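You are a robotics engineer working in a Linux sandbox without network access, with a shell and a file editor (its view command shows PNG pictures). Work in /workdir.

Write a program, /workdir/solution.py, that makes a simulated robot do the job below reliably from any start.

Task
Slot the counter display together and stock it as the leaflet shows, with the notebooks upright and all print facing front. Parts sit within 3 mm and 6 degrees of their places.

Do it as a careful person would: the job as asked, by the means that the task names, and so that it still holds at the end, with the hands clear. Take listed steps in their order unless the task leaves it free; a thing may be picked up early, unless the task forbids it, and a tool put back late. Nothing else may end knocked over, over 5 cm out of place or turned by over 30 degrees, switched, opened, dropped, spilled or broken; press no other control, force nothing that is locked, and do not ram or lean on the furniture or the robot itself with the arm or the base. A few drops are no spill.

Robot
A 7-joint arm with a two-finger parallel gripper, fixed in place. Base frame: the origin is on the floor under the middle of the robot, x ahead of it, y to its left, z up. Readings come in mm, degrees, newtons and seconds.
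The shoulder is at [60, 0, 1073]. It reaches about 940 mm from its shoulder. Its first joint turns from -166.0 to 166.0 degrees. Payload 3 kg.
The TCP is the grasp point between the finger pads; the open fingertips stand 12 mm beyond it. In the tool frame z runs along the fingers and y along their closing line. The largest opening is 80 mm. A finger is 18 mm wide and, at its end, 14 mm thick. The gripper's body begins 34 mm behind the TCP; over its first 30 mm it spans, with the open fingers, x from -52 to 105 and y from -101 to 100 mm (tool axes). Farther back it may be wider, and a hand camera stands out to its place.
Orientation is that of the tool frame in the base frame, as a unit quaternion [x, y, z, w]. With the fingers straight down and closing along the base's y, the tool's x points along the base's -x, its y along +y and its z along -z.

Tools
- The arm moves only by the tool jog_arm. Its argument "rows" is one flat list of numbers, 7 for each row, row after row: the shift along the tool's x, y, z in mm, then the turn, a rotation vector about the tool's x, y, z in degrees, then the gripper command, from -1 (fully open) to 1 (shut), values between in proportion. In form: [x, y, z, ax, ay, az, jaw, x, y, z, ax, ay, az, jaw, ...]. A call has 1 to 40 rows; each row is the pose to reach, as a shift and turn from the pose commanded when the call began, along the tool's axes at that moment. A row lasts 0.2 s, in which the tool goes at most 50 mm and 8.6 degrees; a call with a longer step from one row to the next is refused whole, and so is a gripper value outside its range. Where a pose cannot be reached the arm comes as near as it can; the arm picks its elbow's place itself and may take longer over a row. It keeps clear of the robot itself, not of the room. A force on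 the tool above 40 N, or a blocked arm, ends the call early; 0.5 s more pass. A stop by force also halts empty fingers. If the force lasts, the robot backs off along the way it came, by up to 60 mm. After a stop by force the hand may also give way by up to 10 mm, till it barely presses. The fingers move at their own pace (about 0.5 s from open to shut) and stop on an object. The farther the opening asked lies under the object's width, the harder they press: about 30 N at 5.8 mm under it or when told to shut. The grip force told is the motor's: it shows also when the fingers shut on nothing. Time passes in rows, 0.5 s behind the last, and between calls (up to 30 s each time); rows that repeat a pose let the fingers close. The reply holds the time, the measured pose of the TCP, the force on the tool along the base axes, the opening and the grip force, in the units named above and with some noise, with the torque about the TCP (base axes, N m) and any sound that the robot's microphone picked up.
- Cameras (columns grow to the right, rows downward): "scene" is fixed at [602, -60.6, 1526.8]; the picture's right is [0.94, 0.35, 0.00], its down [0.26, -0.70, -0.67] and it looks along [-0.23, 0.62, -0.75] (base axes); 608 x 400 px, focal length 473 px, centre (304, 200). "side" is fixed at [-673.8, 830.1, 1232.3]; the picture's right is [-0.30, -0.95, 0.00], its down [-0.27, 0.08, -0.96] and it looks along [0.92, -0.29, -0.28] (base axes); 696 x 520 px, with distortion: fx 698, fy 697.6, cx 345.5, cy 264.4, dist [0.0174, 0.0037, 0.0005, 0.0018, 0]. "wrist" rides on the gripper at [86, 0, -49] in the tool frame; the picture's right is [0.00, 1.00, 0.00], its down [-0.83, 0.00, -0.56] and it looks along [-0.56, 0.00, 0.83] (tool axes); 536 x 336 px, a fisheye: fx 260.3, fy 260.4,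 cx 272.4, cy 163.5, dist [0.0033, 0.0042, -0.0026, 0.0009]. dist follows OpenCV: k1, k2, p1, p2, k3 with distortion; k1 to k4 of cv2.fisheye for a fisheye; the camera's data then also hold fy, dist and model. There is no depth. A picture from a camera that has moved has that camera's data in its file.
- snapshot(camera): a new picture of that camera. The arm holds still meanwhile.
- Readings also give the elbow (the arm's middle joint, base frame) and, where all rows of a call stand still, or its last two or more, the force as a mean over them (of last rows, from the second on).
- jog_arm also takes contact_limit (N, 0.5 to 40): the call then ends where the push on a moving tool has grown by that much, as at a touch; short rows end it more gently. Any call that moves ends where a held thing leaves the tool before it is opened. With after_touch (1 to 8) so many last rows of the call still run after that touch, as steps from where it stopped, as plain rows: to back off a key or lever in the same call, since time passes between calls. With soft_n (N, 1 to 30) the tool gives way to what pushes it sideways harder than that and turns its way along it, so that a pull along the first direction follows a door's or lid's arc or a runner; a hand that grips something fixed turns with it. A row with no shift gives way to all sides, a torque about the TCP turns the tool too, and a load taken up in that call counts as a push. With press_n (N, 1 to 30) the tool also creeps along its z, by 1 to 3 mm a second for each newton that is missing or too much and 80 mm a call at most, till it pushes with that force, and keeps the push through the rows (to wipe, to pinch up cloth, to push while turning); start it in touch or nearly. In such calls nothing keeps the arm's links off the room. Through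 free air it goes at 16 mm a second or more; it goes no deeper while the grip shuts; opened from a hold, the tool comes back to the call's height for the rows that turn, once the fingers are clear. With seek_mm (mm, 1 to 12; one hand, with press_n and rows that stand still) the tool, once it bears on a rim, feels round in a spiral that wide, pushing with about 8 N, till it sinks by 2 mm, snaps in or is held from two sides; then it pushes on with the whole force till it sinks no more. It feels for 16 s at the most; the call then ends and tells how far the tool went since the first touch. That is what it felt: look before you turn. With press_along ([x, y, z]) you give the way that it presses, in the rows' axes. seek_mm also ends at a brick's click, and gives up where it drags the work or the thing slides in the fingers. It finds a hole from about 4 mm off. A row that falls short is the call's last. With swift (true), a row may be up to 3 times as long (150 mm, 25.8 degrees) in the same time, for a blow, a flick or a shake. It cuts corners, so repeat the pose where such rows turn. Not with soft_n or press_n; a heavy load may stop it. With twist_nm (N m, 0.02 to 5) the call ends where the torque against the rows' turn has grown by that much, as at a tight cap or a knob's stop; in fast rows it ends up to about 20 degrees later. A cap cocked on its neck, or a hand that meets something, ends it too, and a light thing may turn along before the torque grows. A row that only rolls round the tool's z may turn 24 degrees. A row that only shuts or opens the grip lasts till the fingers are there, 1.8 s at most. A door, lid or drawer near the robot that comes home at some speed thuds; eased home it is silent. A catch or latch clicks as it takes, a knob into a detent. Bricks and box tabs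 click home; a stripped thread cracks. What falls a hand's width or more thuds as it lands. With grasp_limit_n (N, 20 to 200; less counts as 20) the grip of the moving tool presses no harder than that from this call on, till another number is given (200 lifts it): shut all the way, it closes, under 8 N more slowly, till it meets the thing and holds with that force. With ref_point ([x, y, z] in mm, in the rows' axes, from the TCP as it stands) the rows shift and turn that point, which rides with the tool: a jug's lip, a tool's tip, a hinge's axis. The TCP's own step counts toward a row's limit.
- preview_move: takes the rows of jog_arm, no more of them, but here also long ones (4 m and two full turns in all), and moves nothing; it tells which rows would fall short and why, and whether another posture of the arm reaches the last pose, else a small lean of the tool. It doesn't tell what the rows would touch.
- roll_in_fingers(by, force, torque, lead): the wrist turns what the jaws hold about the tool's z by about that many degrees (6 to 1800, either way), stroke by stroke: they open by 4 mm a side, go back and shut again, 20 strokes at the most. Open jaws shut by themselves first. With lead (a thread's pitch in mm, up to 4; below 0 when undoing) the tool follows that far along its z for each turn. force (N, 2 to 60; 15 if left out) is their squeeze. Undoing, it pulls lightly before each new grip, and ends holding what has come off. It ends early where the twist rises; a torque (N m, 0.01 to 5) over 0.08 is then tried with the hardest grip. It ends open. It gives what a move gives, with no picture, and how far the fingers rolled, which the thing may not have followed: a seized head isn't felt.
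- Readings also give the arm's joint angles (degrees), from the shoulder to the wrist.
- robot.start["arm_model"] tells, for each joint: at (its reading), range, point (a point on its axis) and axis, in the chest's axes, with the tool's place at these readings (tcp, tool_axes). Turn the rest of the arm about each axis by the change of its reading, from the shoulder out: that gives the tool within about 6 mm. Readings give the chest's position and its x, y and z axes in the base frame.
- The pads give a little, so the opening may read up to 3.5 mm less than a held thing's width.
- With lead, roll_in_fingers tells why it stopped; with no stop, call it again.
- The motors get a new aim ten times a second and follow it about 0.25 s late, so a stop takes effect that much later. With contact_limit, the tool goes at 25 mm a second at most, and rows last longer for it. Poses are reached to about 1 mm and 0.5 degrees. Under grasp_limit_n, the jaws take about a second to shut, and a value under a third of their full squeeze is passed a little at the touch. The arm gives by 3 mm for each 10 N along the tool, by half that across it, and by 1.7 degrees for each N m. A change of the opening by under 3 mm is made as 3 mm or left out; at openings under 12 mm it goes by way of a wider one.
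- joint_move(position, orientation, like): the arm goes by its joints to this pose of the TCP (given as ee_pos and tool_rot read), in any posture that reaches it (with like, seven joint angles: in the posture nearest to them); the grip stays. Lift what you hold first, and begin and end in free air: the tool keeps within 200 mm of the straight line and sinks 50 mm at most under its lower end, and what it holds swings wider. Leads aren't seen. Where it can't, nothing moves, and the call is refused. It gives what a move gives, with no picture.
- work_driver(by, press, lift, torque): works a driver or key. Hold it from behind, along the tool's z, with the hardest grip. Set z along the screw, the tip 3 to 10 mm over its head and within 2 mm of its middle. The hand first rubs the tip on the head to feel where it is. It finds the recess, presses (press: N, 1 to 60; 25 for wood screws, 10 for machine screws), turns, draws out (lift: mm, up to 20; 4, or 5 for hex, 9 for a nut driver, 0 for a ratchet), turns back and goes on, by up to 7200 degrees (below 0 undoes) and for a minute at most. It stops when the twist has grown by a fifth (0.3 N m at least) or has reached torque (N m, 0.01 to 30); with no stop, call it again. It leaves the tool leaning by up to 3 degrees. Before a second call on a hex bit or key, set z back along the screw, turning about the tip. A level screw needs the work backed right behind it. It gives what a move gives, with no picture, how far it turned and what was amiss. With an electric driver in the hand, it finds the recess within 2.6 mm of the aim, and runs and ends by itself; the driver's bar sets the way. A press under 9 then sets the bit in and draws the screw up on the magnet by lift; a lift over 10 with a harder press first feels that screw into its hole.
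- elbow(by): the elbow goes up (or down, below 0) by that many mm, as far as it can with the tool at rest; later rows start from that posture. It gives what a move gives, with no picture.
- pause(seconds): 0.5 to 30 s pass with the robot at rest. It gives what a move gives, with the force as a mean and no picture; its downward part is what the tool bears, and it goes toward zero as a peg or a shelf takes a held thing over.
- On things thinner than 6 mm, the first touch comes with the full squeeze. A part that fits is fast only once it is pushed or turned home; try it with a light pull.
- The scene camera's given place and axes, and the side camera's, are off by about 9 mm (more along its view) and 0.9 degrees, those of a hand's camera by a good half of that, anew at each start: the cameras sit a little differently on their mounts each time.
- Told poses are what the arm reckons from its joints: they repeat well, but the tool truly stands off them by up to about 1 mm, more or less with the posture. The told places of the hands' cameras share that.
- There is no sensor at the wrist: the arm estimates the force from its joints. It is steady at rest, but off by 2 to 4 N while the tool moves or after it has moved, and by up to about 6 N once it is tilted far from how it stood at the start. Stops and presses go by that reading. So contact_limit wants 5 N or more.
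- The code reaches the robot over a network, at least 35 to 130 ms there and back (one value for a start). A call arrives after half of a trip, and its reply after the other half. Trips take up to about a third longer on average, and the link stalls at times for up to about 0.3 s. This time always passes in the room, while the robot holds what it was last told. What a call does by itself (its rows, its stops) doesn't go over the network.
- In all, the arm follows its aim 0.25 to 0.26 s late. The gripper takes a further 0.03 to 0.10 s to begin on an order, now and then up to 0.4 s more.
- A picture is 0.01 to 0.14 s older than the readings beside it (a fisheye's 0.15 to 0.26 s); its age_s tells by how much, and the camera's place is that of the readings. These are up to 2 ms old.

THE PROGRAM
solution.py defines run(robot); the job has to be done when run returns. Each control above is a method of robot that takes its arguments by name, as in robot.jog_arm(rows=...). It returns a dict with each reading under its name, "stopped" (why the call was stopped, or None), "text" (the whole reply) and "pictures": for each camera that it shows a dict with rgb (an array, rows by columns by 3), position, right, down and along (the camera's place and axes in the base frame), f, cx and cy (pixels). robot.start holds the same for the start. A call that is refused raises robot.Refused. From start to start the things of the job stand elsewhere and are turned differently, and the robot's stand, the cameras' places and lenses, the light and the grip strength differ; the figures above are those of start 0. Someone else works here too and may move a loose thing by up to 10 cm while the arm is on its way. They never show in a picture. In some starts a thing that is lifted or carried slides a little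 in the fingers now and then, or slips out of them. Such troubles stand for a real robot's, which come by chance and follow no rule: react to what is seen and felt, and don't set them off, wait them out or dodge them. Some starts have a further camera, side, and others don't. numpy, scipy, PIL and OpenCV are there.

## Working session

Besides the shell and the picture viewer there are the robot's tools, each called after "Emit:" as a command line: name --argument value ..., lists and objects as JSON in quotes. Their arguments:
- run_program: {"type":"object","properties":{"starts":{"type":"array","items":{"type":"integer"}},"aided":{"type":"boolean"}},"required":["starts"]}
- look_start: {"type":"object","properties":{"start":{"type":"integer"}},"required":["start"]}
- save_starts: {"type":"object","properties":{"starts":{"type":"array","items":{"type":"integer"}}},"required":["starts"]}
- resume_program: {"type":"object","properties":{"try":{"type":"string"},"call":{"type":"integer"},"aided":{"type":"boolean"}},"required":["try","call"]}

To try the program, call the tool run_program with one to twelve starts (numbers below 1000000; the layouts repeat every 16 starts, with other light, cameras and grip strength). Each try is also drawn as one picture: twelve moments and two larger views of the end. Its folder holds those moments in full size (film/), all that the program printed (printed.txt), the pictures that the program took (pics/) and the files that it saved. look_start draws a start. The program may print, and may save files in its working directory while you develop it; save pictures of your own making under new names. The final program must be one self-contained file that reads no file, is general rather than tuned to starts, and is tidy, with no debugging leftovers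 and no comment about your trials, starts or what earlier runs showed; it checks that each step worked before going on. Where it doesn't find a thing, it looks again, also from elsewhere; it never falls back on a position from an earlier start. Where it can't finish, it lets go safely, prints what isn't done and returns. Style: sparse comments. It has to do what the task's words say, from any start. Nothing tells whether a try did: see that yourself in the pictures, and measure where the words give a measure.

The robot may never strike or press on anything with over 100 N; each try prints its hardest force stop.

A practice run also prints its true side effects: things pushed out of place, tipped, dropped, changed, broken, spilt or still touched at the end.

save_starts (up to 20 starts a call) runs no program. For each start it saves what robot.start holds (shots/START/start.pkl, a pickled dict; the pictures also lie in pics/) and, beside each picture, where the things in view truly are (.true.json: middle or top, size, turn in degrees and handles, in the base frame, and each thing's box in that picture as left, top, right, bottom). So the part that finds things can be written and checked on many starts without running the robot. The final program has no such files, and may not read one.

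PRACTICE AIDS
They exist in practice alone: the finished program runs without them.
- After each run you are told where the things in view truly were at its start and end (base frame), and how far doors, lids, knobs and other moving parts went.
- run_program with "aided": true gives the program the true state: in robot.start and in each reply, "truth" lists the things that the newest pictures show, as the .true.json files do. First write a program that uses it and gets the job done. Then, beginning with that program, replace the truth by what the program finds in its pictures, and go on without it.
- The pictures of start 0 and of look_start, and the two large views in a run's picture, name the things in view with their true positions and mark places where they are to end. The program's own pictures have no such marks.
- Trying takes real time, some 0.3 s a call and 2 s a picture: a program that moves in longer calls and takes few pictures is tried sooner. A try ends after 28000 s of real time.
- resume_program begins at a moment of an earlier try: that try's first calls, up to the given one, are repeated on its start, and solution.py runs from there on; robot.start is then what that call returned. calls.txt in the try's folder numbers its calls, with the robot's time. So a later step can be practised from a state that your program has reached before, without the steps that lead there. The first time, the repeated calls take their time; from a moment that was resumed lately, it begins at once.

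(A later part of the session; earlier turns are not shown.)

Emit:
run_program --starts '[1000,1001,1002,1004,1005,1006,2017,2020]' --aided true

```text
start 1000: the program ran to its end; ended at 39 s after 30 calls; force stops 0; side effects: display side0 is still touched; picture: runs/007_start1000/film.png
truly, at the start (base frame, mm): display plinth middle [316.0, 533.0, 766.0], turned 51.0 degrees; side board middle [311.0, 296.0, 807.0], turned -45.0 degrees; side board middle [393.0, 214.0, 807.0], turned -45.0 degrees; low cross board middle [68.0, 645.0, 772.0], turned -37.0 degrees; medium cross board middle [101.0, 689.0, 785.0], turned -37.0 degrees; tall cross board middle [137.0, 737.0, 798.0], turned -37.0 degrees; divider middle [391.0, 294.0, 800.0], turned -45.0 degrees; display notebook middle [519.0, 342.0, 811.0], turned -45.0 degrees; display notebook middle [392.0, 376.0, 811.0], turned -45.0 degrees; display notebook middle [473.0, 296.0, 811.0], turned -45.0 degrees; display notebook middle [438.0, 423.0, 811.0], turned -45.0 degrees; header sign middle [174.0, 787.0, 870.0], turned -37.0 degrees; board holder middle [122.0, 717.0, 760.0], turned -37.0 degrees
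truly, at the end (base frame, mm): display plinth middle [316.0, 533.0, 766.0], turned 51.0 degrees; side board middle [311.0, 297.0, 823.0], turned -45.0 degrees; side board middle [393.0, 214.0, 807.0], turned -45.0 degrees; low cross board middle [68.0, 645.0, 772.0], turned -37.0 degrees; medium cross board middle [101.0, 689.0, 785.0], turned -37.0 degrees; tall cross board middle [137.0, 737.0, 798.0], turned -37.0 degrees; divider middle [391.0, 294.0, 800.0], turned -45.0 degrees; display notebook middle [519.0, 342.0, 811.0], turned -45.0 degrees; display notebook middle [393.0, 377.0, 811.0], turned -45.0 degrees; display notebook middle [473.0, 296.0, 811.0], turned -45.0 degrees; display notebook middle [438.0, 423.0, 811.0], turned -45.0 degrees; header sign middle [174.0, 787.0, 870.0], turned -37.0 degrees; book holder middle [415.0, 319.0, 752.0], turned -45.0 degrees; leaflet middle [592.0, 632.0, 873.0], turned -51.0 degrees
STOP 38.5 "stopped in row 3: the force on the tool changed by as much as was asked; the commanded pose now lies on the row's line, as far along as the tool got" [325.6, 281.8, 872.0] 4.0 []
   MOVED end t 38.5 ('side board', 0) (array([310., 297., 807.]), -45.0) -> [311. 297. 823.] -45.0 0 [68.0, 4.0, 118.0]
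end ('side board', 0) 31.5

start 1001: the program ran to its end; ended at 37 s after 30 calls; force stops 0; side effects: display side0 is still touched; picture: runs/007_start1001/film.png
truly, at the start (base frame, mm): display plinth middle [332.0, 398.0, 766.0], turned -148.0 degrees; side board middle [483.0, 264.0, 807.0], turned -75.0 degrees; side board middle [512.0, 152.0, 807.0], turned -75.0 degrees; low cross board middle [55.0, 584.0, 772.0], turned -55.0 degrees; medium cross board middle [100.0, 615.0, 785.0], turned -55.0 degrees; tall cross board middle [149.0, 649.0, 798.0], turned -55.0 degrees; divider middle [551.0, 222.0, 800.0], turned -75.0 degrees; display notebook middle [686.0, 198.0, 811.0], turned -75.0 degrees; display notebook middle [594.0, 292.0, 811.0], turned -75.0 degrees; display notebook middle [623.0, 182.0, 811.0], turned -75.0 degrees; display notebook middle [657.0, 309.0, 811.0], turned -75.0 degrees; header sign middle [200.0, 684.0, 870.0], turned -55.0 degrees; board holder middle [129.0, 635.0, 760.0], turned -55.0 degrees
truly, at the end (base frame, mm): display plinth middle [332.0, 398.0, 766.0], turned -148.0 degrees; side board middle [483.0, 264.0, 823.0], turned -75.0 degrees; side board middle [512.0, 152.0, 807.0], turned -75.0 degrees; low cross board middle [55.0, 584.0, 772.0], turned -55.0 degrees; medium cross board middle [100.0, 615.0, 785.0], turned -55.0 degrees; tall cross board middle [149.0, 649.0, 798.0], turned -55.0 degrees; divider middle [551.0, 222.0, 800.0], turned -75.0 degrees; display notebook middle [686.0, 198.0, 811.0], turned -75.0 degrees; display notebook middle [594.0, 292.0, 811.0], turned -75.0 degrees; display notebook middle [623.0, 182.0, 811.0], turned -75.0 degrees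; display notebook middle [657.0, 309.0, 811.0], turned -75.0 degrees; header sign middle [200.0, 684.0, 870.0], turned -55.0 degrees; book holder middle [585.0, 231.0, 752.0], turned -75.0 degrees
STOP 37.4 "stopped in row 3: the force on the tool changed by as much as was asked; the commanded pose now lies on the row's line, as far along as the tool got" [487.8, 245.5, 871.6] 4.0 []
   MOVED end t 37.4 ('side board', 0) (array([483., 263., 807.]), -75.0) -> [483. 264. 823.] -75.0 0 [68.0, 4.0, 118.0]
end ('side board', 0) 42.0

start 1002: the program ran to its end; ended at 41 s after 30 calls; force stops 0; side effects: display side0 is still touched; picture: runs/007_start1002/film.png
truly, at the start (base frame, mm): display plinth middle [382.0, 419.0, 766.0], turned -154.0 degrees; side board middle [494.0, 173.0, 807.0], turned -32.0 degrees; side board middle [592.0, 112.0, 807.0], turned -32.0 degrees; low cross board middle [148.0, 597.0, 772.0], turned -52.0 degrees; medium cross board middle [192.0, 631.0, 785.0], turned -52.0 degrees; tall cross board middle [239.0, 669.0, 798.0], turned -52.0 degrees; divider middle [572.0, 189.0, 800.0], turned -32.0 degrees; display notebook middle [687.0, 264.0, 811.0], turned -32.0 degrees; display notebook middle [556.0, 270.0, 811.0], turned -32.0 degrees; display notebook middle [653.0, 209.0, 811.0], turned -32.0 degrees; display notebook middle [591.0, 325.0, 811.0], turned -32.0 degrees; header sign middle [287.0, 707.0, 870.0], turned -52.0 degrees; board holder middle [219.0, 653.0, 760.0], turned -52.0 degrees; leaflet middle [677.0, 568.0, 873.0], turned -43.0 degrees; book holder middle [591.0, 219.0, 752.0], turned -32.0 degrees
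truly, at the end (base frame, mm): display plinth middle [382.0, 419.0, 766.0], turned -154.0 degrees; side board middle [494.0, 175.0, 823.0], turned -32.0 degrees; side board middle [592.0, 111.0, 807.0], turned -32.0 degrees; low cross board middle [148.0, 597.0, 772.0], turned -52.0 degrees; medium cross board middle [192.0, 631.0, 785.0], turned -52.0 degrees; tall cross board middle [239.0, 669.0, 798.0], turned -52.0 degrees; divider middle [572.0, 189.0, 800.0], turned -32.0 degrees; display notebook middle [687.0, 264.0, 811.0], turned -32.0 degrees; display notebook middle [556.0, 270.0, 811.0], turned -32.0 degrees; display notebook middle [652.0, 209.0, 811.0], turned -32.0 degrees; display notebook middle [590.0, 325.0, 811.0], turned -32.0 degrees; header sign middle [287.0, 707.0, 870.0], turned -52.0 degrees; book holder middle [591.0, 218.0, 752.0], turned -32.0 degrees; leaflet middle [677.0, 568.0, 873.0], turned -43.0 degrees
STOP 40.5 "stopped in row 3: the force on the tool changed by as much as was asked; the commanded pose now lies on the row's line, as far along as the tool got" [511.8, 163.9, 871.8] 4.1 []
   MOVED end t 40.5 ('side board', 0) (array([493., 173., 807.]), -32.0) -> [494. 175. 823.] -32.0 0 [68.0, 4.0, 118.0]
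end ('side board', 0) 30.7

start 1004: the program ran to its end; ended at 108 s after 78 calls; force stops 0; side effects: display medium is still touched; picture: runs/007_start1004/film.png
truly, at the start (base frame, mm): display plinth middle [557.0, 563.0, 766.0], turned 135.0 degrees; side board middle [595.0, 185.0, 807.0], turned -33.0 degrees; side board middle [692.0, 122.0, 807.0], turned -33.0 degrees; low cross board middle [229.0, 640.0, 772.0], turned -57.0 degrees; medium cross board middle [275.0, 670.0, 785.0], turned -57.0 degrees; tall cross board middle [326.0, 702.0, 798.0], turned -57.0 degrees; divider middle [673.0, 200.0, 800.0], turned -33.0 degrees; display notebook middle [789.0, 273.0, 811.0], turned -33.0 degrees; display notebook middle [658.0, 281.0, 811.0], turned -33.0 degrees; display notebook middle [754.0, 219.0, 811.0], turned -33.0 degrees; display notebook middle [694.0, 336.0, 811.0], turned -33.0 degrees; header sign middle [378.0, 736.0, 870.0], turned -57.0 degrees; book holder middle [692.0, 229.0, 752.0], turned -33.0 degrees
truly, at the end (base frame, mm): display plinth middle [557.0, 563.0, 766.0], turned 135.0 degrees; side board middle [592.0, 183.0, 807.0], turned -33.0 degrees; side board middle [692.0, 122.0, 807.0], turned -33.0 degrees; low cross board middle [229.0, 640.0, 772.0], turned -57.0 degrees; medium cross board middle [275.0, 669.0, 801.0], turned -57.0 degrees; tall cross board middle [325.0, 702.0, 798.0], turned -57.0 degrees; divider middle [673.0, 200.0, 800.0], turned -33.0 degrees; display notebook middle [789.0, 273.0, 811.0], turned -33.0 degrees; display notebook middle [658.0, 281.0, 811.0], turned -33.0 degrees; display notebook middle [754.0, 219.0, 811.0], turned -33.0 degrees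; display notebook middle [694.0, 336.0, 811.0], turned -33.0 degrees; header sign middle [377.0, 735.0, 870.0], turned -57.0 degrees; board holder middle [304.0, 688.0, 760.0], turned -57.0 degrees
   MOVED above t 48.5 ('side board', 0) (array([594., 186., 808.]), -33.0) -> [592. 183. 807.] -33.0 4 [68.0, 4.0, 118.0]
STOP 108.2 "stopped in row 4: the force on the tool changed by as much as was asked; the commanded pose now lies on the row's line, as far along as the tool got" [274.6, 669.9, 830.1] 4.0 []
   MOVED end t 108.2 ('medium cross board', 0) (array([275., 669., 785.]), -57.0) -> [275. 669. 801.] -57.0 0 [208.0, 4.0, 74.0]
end ('medium cross board', 0) 23.1

start 1005: the program ran to its end; ended at 168 s after 120 calls; force stops 0; side effects: none; picture: runs/007_start1005/film.png
truly, at the start (base frame, mm): display plinth middle [374.0, 469.0, 766.0], turned 132.0 degrees; side board middle [546.0, 205.0, 807.0], turned -14.0 degrees; side board middle [659.0, 178.0, 807.0], turned -14.0 degrees; low cross board middle [105.0, 691.0, 772.0], turned -55.0 degrees; medium cross board middle [150.0, 722.0, 785.0], turned -55.0 degrees; tall cross board middle [200.0, 756.0, 798.0], turned -55.0 degrees; divider middle [616.0, 245.0, 800.0], turned -14.0 degrees; display notebook middle [701.0, 353.0, 811.0], turned -14.0 degrees; display notebook middle [575.0, 317.0, 811.0], turned -14.0 degrees; display notebook middle [685.0, 289.0, 811.0], turned -14.0 degrees; display notebook middle [590.0, 380.0, 811.0], turned -14.0 degrees; header sign middle [250.0, 791.0, 870.0], turned -55.0 degrees; book holder middle [624.0, 279.0, 752.0], turned -14.0 degrees
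truly, at the end (base frame, mm): display plinth middle [374.0, 469.0, 766.0], turned 132.0 degrees; side board middle [546.0, 206.0, 807.0], turned -14.0 degrees; side board middle [659.0, 178.0, 807.0], turned -14.0 degrees; low cross board middle [104.0, 690.0, 772.0], turned -55.0 degrees; medium cross board middle [150.0, 722.0, 785.0], turned -55.0 degrees; tall cross board middle [199.0, 756.0, 798.0], turned -55.0 degrees; divider middle [616.0, 243.0, 801.0], turned -14.0 degrees; display notebook middle [701.0, 353.0, 811.0], turned -14.0 degrees; display notebook middle [279.0, 399.0, 753.0], turned -55.0 degrees; display notebook middle [685.0, 290.0, 811.0], turned -14.0 degrees; display notebook middle [590.0, 381.0, 811.0], turned -14.0 degrees; header sign middle [249.0, 791.0, 870.0], turned -55.0 degrees; leaflet middle [579.0, 763.0, 873.0], turned -58.0 degrees; book holder middle [624.0, 280.0, 752.0], turned -14.0 degrees; board holder middle [178.0, 741.0, 760.0], turned -55.0 degrees
   MOVED above t 152.2 ('divider', 0) (array([616., 246., 801.]), -14.0) -> [616. 243. 801.] -14.0 3 [60.0, 4.0, 105.0]
   MOVED lift t 162.3 ('display notebook', 1) (array([575., 318., 812.]), -14.0) -> [574. 318. 834.] -14.0 0 [81.0, 10.0, 127.0]
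STOP 167.8 'stopped in row 4: the held thing left the tool; the commanded pose is now the measured one' [373.1, 469.0, 966.6] 0.0 ['heard: thud']
   MOVED end t 167.8 ('display notebook', 1) (array([574., 318., 834.]), -14.0) -> [279. 399. 753.] -55.0 101 [81.0, 10.0, 127.0]
end ('display notebook', 1) 17.3

start 1006: the program ran to its end; ended at 76 s after 54 calls; force stops 0; side effects: display low is still touched; picture: runs/007_start1006/film.png
truly, at the start (base frame, mm): display plinth middle [323.0, 447.0, 766.0], turned -139.0 degrees; side board middle [404.0, 233.0, 807.0], turned -34.0 degrees; side board middle [500.0, 168.0, 807.0], turned -34.0 degrees; low cross board middle [124.0, 641.0, 772.0], turned -50.0 degrees; medium cross board middle [166.0, 676.0, 785.0], turned -50.0 degrees; tall cross board middle [212.0, 715.0, 798.0], turned -50.0 degrees; divider middle [483.0, 246.0, 800.0], turned -34.0 degrees; display notebook middle [600.0, 317.0, 811.0], turned -34.0 degrees; display notebook middle [469.0, 328.0, 811.0], turned -34.0 degrees; display notebook middle [563.0, 264.0, 811.0], turned -34.0 degrees; display notebook middle [506.0, 381.0, 811.0], turned -34.0 degrees; header sign middle [259.0, 754.0, 870.0], turned -50.0 degrees
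truly, at the end (base frame, mm): display plinth middle [323.0, 447.0, 766.0], turned -139.0 degrees; side board middle [404.0, 233.0, 807.0], turned -34.0 degrees; side board middle [500.0, 168.0, 807.0], turned -34.0 degrees; low cross board middle [124.0, 643.0, 788.0], turned -50.0 degrees; medium cross board middle [166.0, 676.0, 785.0], turned -50.0 degrees; tall cross board middle [212.0, 715.0, 798.0], turned -50.0 degrees; divider middle [483.0, 246.0, 800.0], turned -34.0 degrees; display notebook middle [600.0, 317.0, 811.0], turned -34.0 degrees; display notebook middle [469.0, 328.0, 811.0], turned -34.0 degrees; display notebook middle [563.0, 264.0, 811.0], turned -34.0 degrees; display notebook middle [506.0, 381.0, 811.0], turned -34.0 degrees; header sign middle [259.0, 754.0, 870.0], turned -50.0 degrees; board holder middle [193.0, 699.0, 760.0], turned -50.0 degrees
STOP 76.0 "stopped in row 4: the force on the tool changed by as much as was asked; the commanded pose now lies on the row's line, as far along as the tool got" [123.8, 642.4, 808.1] 3.9 []
   MOVED end t 76.0 ('low cross board', 0) (array([124., 641., 772.]), -50.0) -> [124. 643. 788.] -50.0 1 [208.0, 4.0, 48.0]
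end ('low cross board', 0) 22.8

start 2017: the program ran to its end; ended at 74 s after 54 calls; force stops 0; side effects: display low is still touched; picture: runs/007_start2017/film.png
truly, at the start (base frame, mm): display plinth middle [445.0, 381.0, 766.0], turned 32.0 degrees; side board middle [495.0, 183.0, 807.0], turned -54.0 degrees; side board middle [563.0, 89.0, 807.0], turned -54.0 degrees; low cross board middle [119.0, 580.0, 772.0], turned -56.0 degrees; medium cross board middle [165.0, 611.0, 785.0], turned -56.0 degrees; tall cross board middle [215.0, 645.0, 798.0], turned -56.0 degrees; divider middle [573.0, 168.0, 800.0], turned -54.0 degrees; display notebook middle [708.0, 195.0, 811.0], turned -54.0 degrees; display notebook middle [589.0, 250.0, 811.0], turned -54.0 degrees; display notebook middle [655.0, 157.0, 811.0], turned -54.0 degrees; display notebook middle [642.0, 288.0, 811.0], turned -54.0 degrees; header sign middle [265.0, 679.0, 870.0], turned -56.0 degrees; book holder middle [602.0, 189.0, 752.0], turned -54.0 degrees
truly, at the end (base frame, mm): display plinth middle [445.0, 381.0, 766.0], turned 32.0 degrees; side board middle [494.0, 183.0, 807.0], turned -54.0 degrees; side board middle [563.0, 89.0, 807.0], turned -54.0 degrees; low cross board middle [119.0, 580.0, 788.0], turned -56.0 degrees; medium cross board middle [165.0, 611.0, 785.0], turned -56.0 degrees; tall cross board middle [214.0, 645.0, 798.0], turned -56.0 degrees; divider middle [573.0, 168.0, 800.0], turned -54.0 degrees; display notebook middle [708.0, 195.0, 811.0], turned -54.0 degrees; display notebook middle [589.0, 250.0, 811.0], turned -54.0 degrees; display notebook middle [655.0, 157.0, 811.0], turned -54.0 degrees;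 display notebook middle [642.0, 288.0, 811.0], turned -54.0 degrees; header sign middle [265.0, 679.0, 870.0], turned -56.0 degrees; board holder middle [194.0, 631.0, 760.0], turned -56.0 degrees
STOP 74.3 "stopped in row 4: the force on the tool changed by as much as was asked; the commanded pose now lies on the row's line, as far along as the tool got" [119.1, 580.0, 807.6] 3.5 []
   MOVED end t 74.3 ('low cross board', 0) (array([119., 581., 773.]), -56.0) -> [119. 580. 788.] -56.0 0 [208.0, 4.0, 48.0]
end ('low cross board', 0) 39.7

start 2020: the program ran to its end; ended at 41 s after 30 calls; force stops 0; side effects: display side0 is still touched; picture: runs/007_start2020/film.png
truly, at the start (base frame, mm): display plinth middle [352.0, 520.0, 766.0], turned -138.0 degrees; side board middle [506.0, 305.0, 807.0], turned -53.0 degrees; side board middle [576.0, 213.0, 807.0], turned -53.0 degrees; low cross board middle [82.0, 663.0, 772.0], turned -50.0 degrees; medium cross board middle [125.0, 698.0, 785.0], turned -50.0 degrees; tall cross board middle [171.0, 736.0, 798.0], turned -50.0 degrees; divider middle [585.0, 292.0, 800.0], turned -53.0 degrees; display notebook middle [719.0, 322.0, 811.0], turned -53.0 degrees; display notebook middle [599.0, 374.0, 811.0], turned -53.0 degrees; display notebook middle [667.0, 283.0, 811.0], turned -53.0 degrees; display notebook middle [650.0, 413.0, 811.0], turned -53.0 degrees; header sign middle [218.0, 776.0, 870.0], turned -50.0 degrees; book holder middle [613.0, 313.0, 752.0], turned -53.0 degrees
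truly, at the end (base frame, mm): display plinth middle [352.0, 520.0, 766.0], turned -138.0 degrees; side board middle [507.0, 305.0, 823.0], turned -53.0 degrees; side board middle [576.0, 212.0, 807.0], turned -53.0 degrees; low cross board middle [82.0, 663.0, 772.0], turned -50.0 degrees; medium cross board middle [125.0, 698.0, 785.0], turned -50.0 degrees; tall cross board middle [171.0, 736.0, 798.0], turned -50.0 degrees; divider middle [585.0, 292.0, 800.0], turned -53.0 degrees; display notebook middle [719.0, 322.0, 811.0], turned -53.0 degrees; display notebook middle [598.0, 374.0, 811.0], turned -53.0 degrees; display notebook middle [667.0, 283.0, 811.0], turned -53.0 degrees; display notebook middle [650.0, 413.0, 811.0], turned -53.0 degrees; header sign middle [218.0, 776.0, 870.0], turned -50.0 degrees; book holder middle [613.0, 313.0, 752.0], turned -53.0 degrees
STOP 41.2 "stopped in row 4: the force on the tool changed by as much as was asked; the commanded pose now lies on the row's line, as far along as the tool got" [519.3, 289.4, 871.8] 3.9 []
   MOVED end t 41.2 ('side board', 0) (array([506., 305., 807.]), -53.0) -> [507. 305. 823.] -53.0 0 [68.0, 4.0, 118.0]
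end ('side board', 0) 21.4
```

```bash
cd /workdir; ls; ls tmp runs; cat tmp/base.py; cat tmp/cam.py
```

```text
pics
runs
shots
solution.py
start0
tmp
runs:
002_start6
003_start6
004_start14
005_start1
006_start10
006_start4
006_start5
006_start7
006_start8
006_start9
007_start1000
007_start1001
007_start1002
007_start1004
007_start1005
007_start1006
007_start2017
007_start2020

tmp:
a.png
b.png
b.py
base.py
c.py
cam.py
d.py
geo.py
h14.npy
ls.py
m_scene0.png
m_scene1.png
m_side0.png
m_side1.png
m_wrist0.png
m_wrist1.png
mont.py
show.py
import numpy as np, cv2, pickle
from scipy.spatial.transform import Rotation as Rot

def rz(a):
    a=np.radians(a); c,s=np.cos(a),np.sin(a)
    return np.array([[c,-s,0],[s,c,0],[0,0,1.]])
def ry(a):
    a=np.radians(a); c,s=np.cos(a),np.sin(a)
    return np.array([[c,0,s],[0,1.,0],[-s,0,c]])
def rx(a):
    a=np.radians(a); c,s=np.cos(a),np.sin(a)
    return np.array([[1.,0,0],[0,c,-s],[0,s,c]])
DOWN=np.diag([-1.,1,-1])
def tool(yaw,pitch=0): 
    return rz(yaw)@ry(-pitch)@DOWN
class Arm:
    def __init__(s,robot):
        s.r=robot; s.last=robot.start; s.jaw=-1.; s.log=[]
        s.p=np.array(s.last['ee_pos'],float); s.R=Rot.from_quat(s.last['tool_rot']).as_matrix()
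    def pose(s):
        return np.array(s.last['ee_pos'],float),Rot.from_quat(s.last['tool_rot']).as_matrix()
    def go(s,p,R=None,jaw=None,v=45,w=8,hold=1,**kw):
        p=np.array(p,float); R=s.R if R is None else R
        if jaw is not None: s.jaw=jaw
        d=s.R.T@(p-s.p); a=np.degrees(Rot.from_matrix(s.R.T@R).as_rotvec())
        n=int(max(1,np.ceil(np.linalg.norm(d)/v),np.ceil(np.linalg.norm(a)/w)))
        rows=[]
        for i in list(range(1,n+1))+[n]*hold:
            rows+=list(d*i/n)+list(a*i/n)+[s.jaw]
        s.last=s.r.jog_arm(rows=[float(x) for x in rows],**kw)
        if s.last['stopped'] or np.linalg.norm(s.pose()[0]-p)>4:
            print('STOP',s.last['text']); s.p,s.R=s.pose()
        else: s.p,s.R=p,R
        return s.last
    def snap(s,cam='wrist',tag=''):
        r=s.r.snapshot(camera=cam)
        s.log.append(dict(tag=tag,cam=cam,pic=r['pictures'][cam],p=r.get('ee_pos',s.last['ee_pos']),q=r.get('tool_rot',s.last['tool_rot']),cp=s.p,cR=s.R,j=r.get('joint angles'),truth=r.get('truth'),opening=r.get('opening')))
        return r
    def view(s,target,dist,yaw,pitch,tag=''):
        R=tool(yaw,pitch)
        along=R@np.array([-0.56,0,0.83]); along/=np.linalg.norm(along)
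        p=np.array(target)-dist*along-R@np.array([86,0,-49.])
        s.go(p,R); m,Rm=s.pose()
        print(tag,'cmd',np.round(p,1),'err',np.round(m-p,2),np.round(np.degrees(Rot.from_matrix(R.T@Rm).as_rotvec()),2),s.last['joint angles'],s.last['wrist_force'],list(s.last['pictures']))
        return s.snap(tag=tag)
    def save(s): pickle.dump(s.log,open('log.pkl','wb'))

def ori(yaw,pitch=0,roll=0): return rz(yaw)@rx(roll)@ry(-pitch)@DOWN
class Arm2(Arm):
    def __init__(s,robot):
        Arm.__init__(s,robot); s.a=np.zeros(3); s.R=ori(0)
    def to(s,p=None,a=None,mm=None,v=45,w=8,hold=1,**kw):
        p=s.p if p is None else np.array(p,float); a=s.a if a is None else np.r_[a,0,0][:3].astype(float)
        if mm is not None: s.jaw=1-mm/40
        s.p,s.R=s.pose()
        n=int(max(1,np.ceil(np.linalg.norm(p-s.p)/v),np.ceil(np.linalg.norm(a-s.a)/w)))
        way=[(s.p+(p-s.p)*i/n,s.a+(a-s.a)*i/n) for i in list(range(1,n+1))+[n]*hold]
        m=20 if np.linalg.norm(a-s.a)>150 else 40
        for k in range(0,len(way),m):
            rows=[]
            for q,b in way[k:k+m]:
                rows+=list(s.R.T@(q-s.p))+list(np.degrees(Rot.from_matrix(s.R.T@ori(*b)).as_rotvec()))+[s.jaw]
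            s.last=s.r.jog_arm(rows=[float(x) for x in rows],**kw)
            if s.last['stopped'] or 'out of reach' in s.last['text']:
                print('STOP',s.last['t'],repr(s.last['stopped']),s.last['ee_pos'],s.last['opening'],[l for l in s.last['text'].split(chr(10)) if 'reach' in l or 'sound' in l or 'hear' in l]); s.p,s.R=s.pose(); s.a=np.array(b); return s.last
            s.a=b; s.p,s.R=s.pose()
        s.p=p
        return s.last
    def say(s,tag):
        L=s.last; print(tag,np.round(s.pose()[0]-s.p,1),'F',L['wrist_force'],'open',L['opening'],L['grasp_force'],L['joint angles'])
import numpy as np, cv2, pickle
from scipy.spatial.transform import Rotation as Rot
from base import rz,ry,rx
class View:
    def __init__(s,pic):
        s.pic=pic; s.rgb=pic['rgb']; s.im=pic['rgb'].astype(np.float32)
        R=np.array([pic['right'],pic['down'],pic['along']],float).T
        u,_,vt=np.linalg.svd(R); s.R=u@vt; s.p=np.array(pic['position'],float)
        s.k=pic.get('dist'); s.f=np.array([pic['f'],pic.get('fy',pic['f'])]); s.c=np.array([pic['cx'],pic['cy']])
        s.fish=pic.get('model')=='fisheye'
    def cam(s,h):
        return s.p+s.R@h[:3], s.R@Rot.from_rotvec(np.radians(h[3:6])).as_matrix()
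    def project(s,X,h=np.zeros(6)):
        p,R=s.cam(h); Y=(X-p)@R
        if s.fish:
            r=np.hypot(Y[...,0],Y[...,1])+1e-9; t=np.arctan2(r,Y[...,2]); t2=t*t; k=s.k
            g=t*(1+t2*(k[0]+t2*(k[1]+t2*(k[2]+t2*k[3]))))/r
            u=Y[...,:2]*g[...,None]
        else: u=Y[...,:2]/Y[...,2:]
        u=u*s.f+s.c
        if len(h)>6: u=(u-s.c)*(1+h[8]/100)+s.c+h[6:8]
        return u
def samp(im,uv,interp=cv2.INTER_LINEAR):
    return cv2.remap(im,uv[...,0].astype(np.float32),uv[...,1].astype(np.float32),interp,borderMode=cv2.BORDER_REPLICATE)
def rect(v,h,o,ex,ey,xr,yr,sc=4,grid=10):
    xs=np.arange(xr[0],xr[1],1/sc); ys=np.arange(yr[1],yr[0],-1/sc)
    X=o+xs[None,:,None]*ex+ys[:,None,None]*ey
    im=samp(v.rgb,v.project(X,h),cv2.INTER_CUBIC)[...,::-1].copy()
    if grid:
        for x in range(int(np.ceil(xr[0]/grid))*grid,int(xr[1]),grid):
            for y in range(int(np.ceil(yr[0]/grid))*grid,int(yr[1]),grid):
                cv2.circle(im,(int(round((x-xr[0])*sc)),int(round((yr[1]-y)*sc))),1,(0,0,255) if x and y else (0,255,0),-1)
            if x%(2*grid)==0: cv2.putText(im,str(x),(int((x-xr[0])*sc)-8,12),0,.4,(0,255,255),1)
        for y in range(int(np.ceil(yr[0]/grid))*grid,int(yr[1]),grid):
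            if y%(2*grid)==0: cv2.putText(im,str(y),(0,int((yr[1]-y)*sc)+4),0,.4,(0,255,255),1)
    return im
def edges(v,h,X,T,rad,sig=0.7):
    u=v.project(X,h); t=v.project(X+T*.5,h)-u; t/=np.linalg.norm(t,axis=1)[:,None]+1e-9
    n=np.c_[-t[:,1],t[:,0]]
    s=np.arange(-rad-3,rad+3.01,.25)
    P=sum(samp(v.im,u[:,None]+s[None,:,None]*n[:,None]+a*t[:,None],cv2.INTER_CUBIC) for a in(-1,0,1))/3
    from scipy.ndimage import gaussian_filter1d
    G=np.linalg.norm(gaussian_filter1d(P,sig*4,axis=1,order=1),axis=2)*4
    G=G[:,11:-11]; s=s[11:-11]
    i=np.argmax(G[:,1:-1],1)+1; r=np.arange(len(i))
    a,b,c=G[r,i-1],G[r,i],G[r,i+1]
    ok=(b>=a)&(b>=c)&(b>4)&(u[:,0]>6)&(u[:,0]<v.im.shape[1]-6)&(u[:,1]>6)&(u[:,1]<v.im.shape[0]-6)
    d=s[i]+.25*.5*(a-c)/np.minimum(a-2*b+c,-1e-6)
    return u+d[:,None]*n,n,ok,b
def load(d): return pickle.load(open(d+'/log.pkl','rb'))
```

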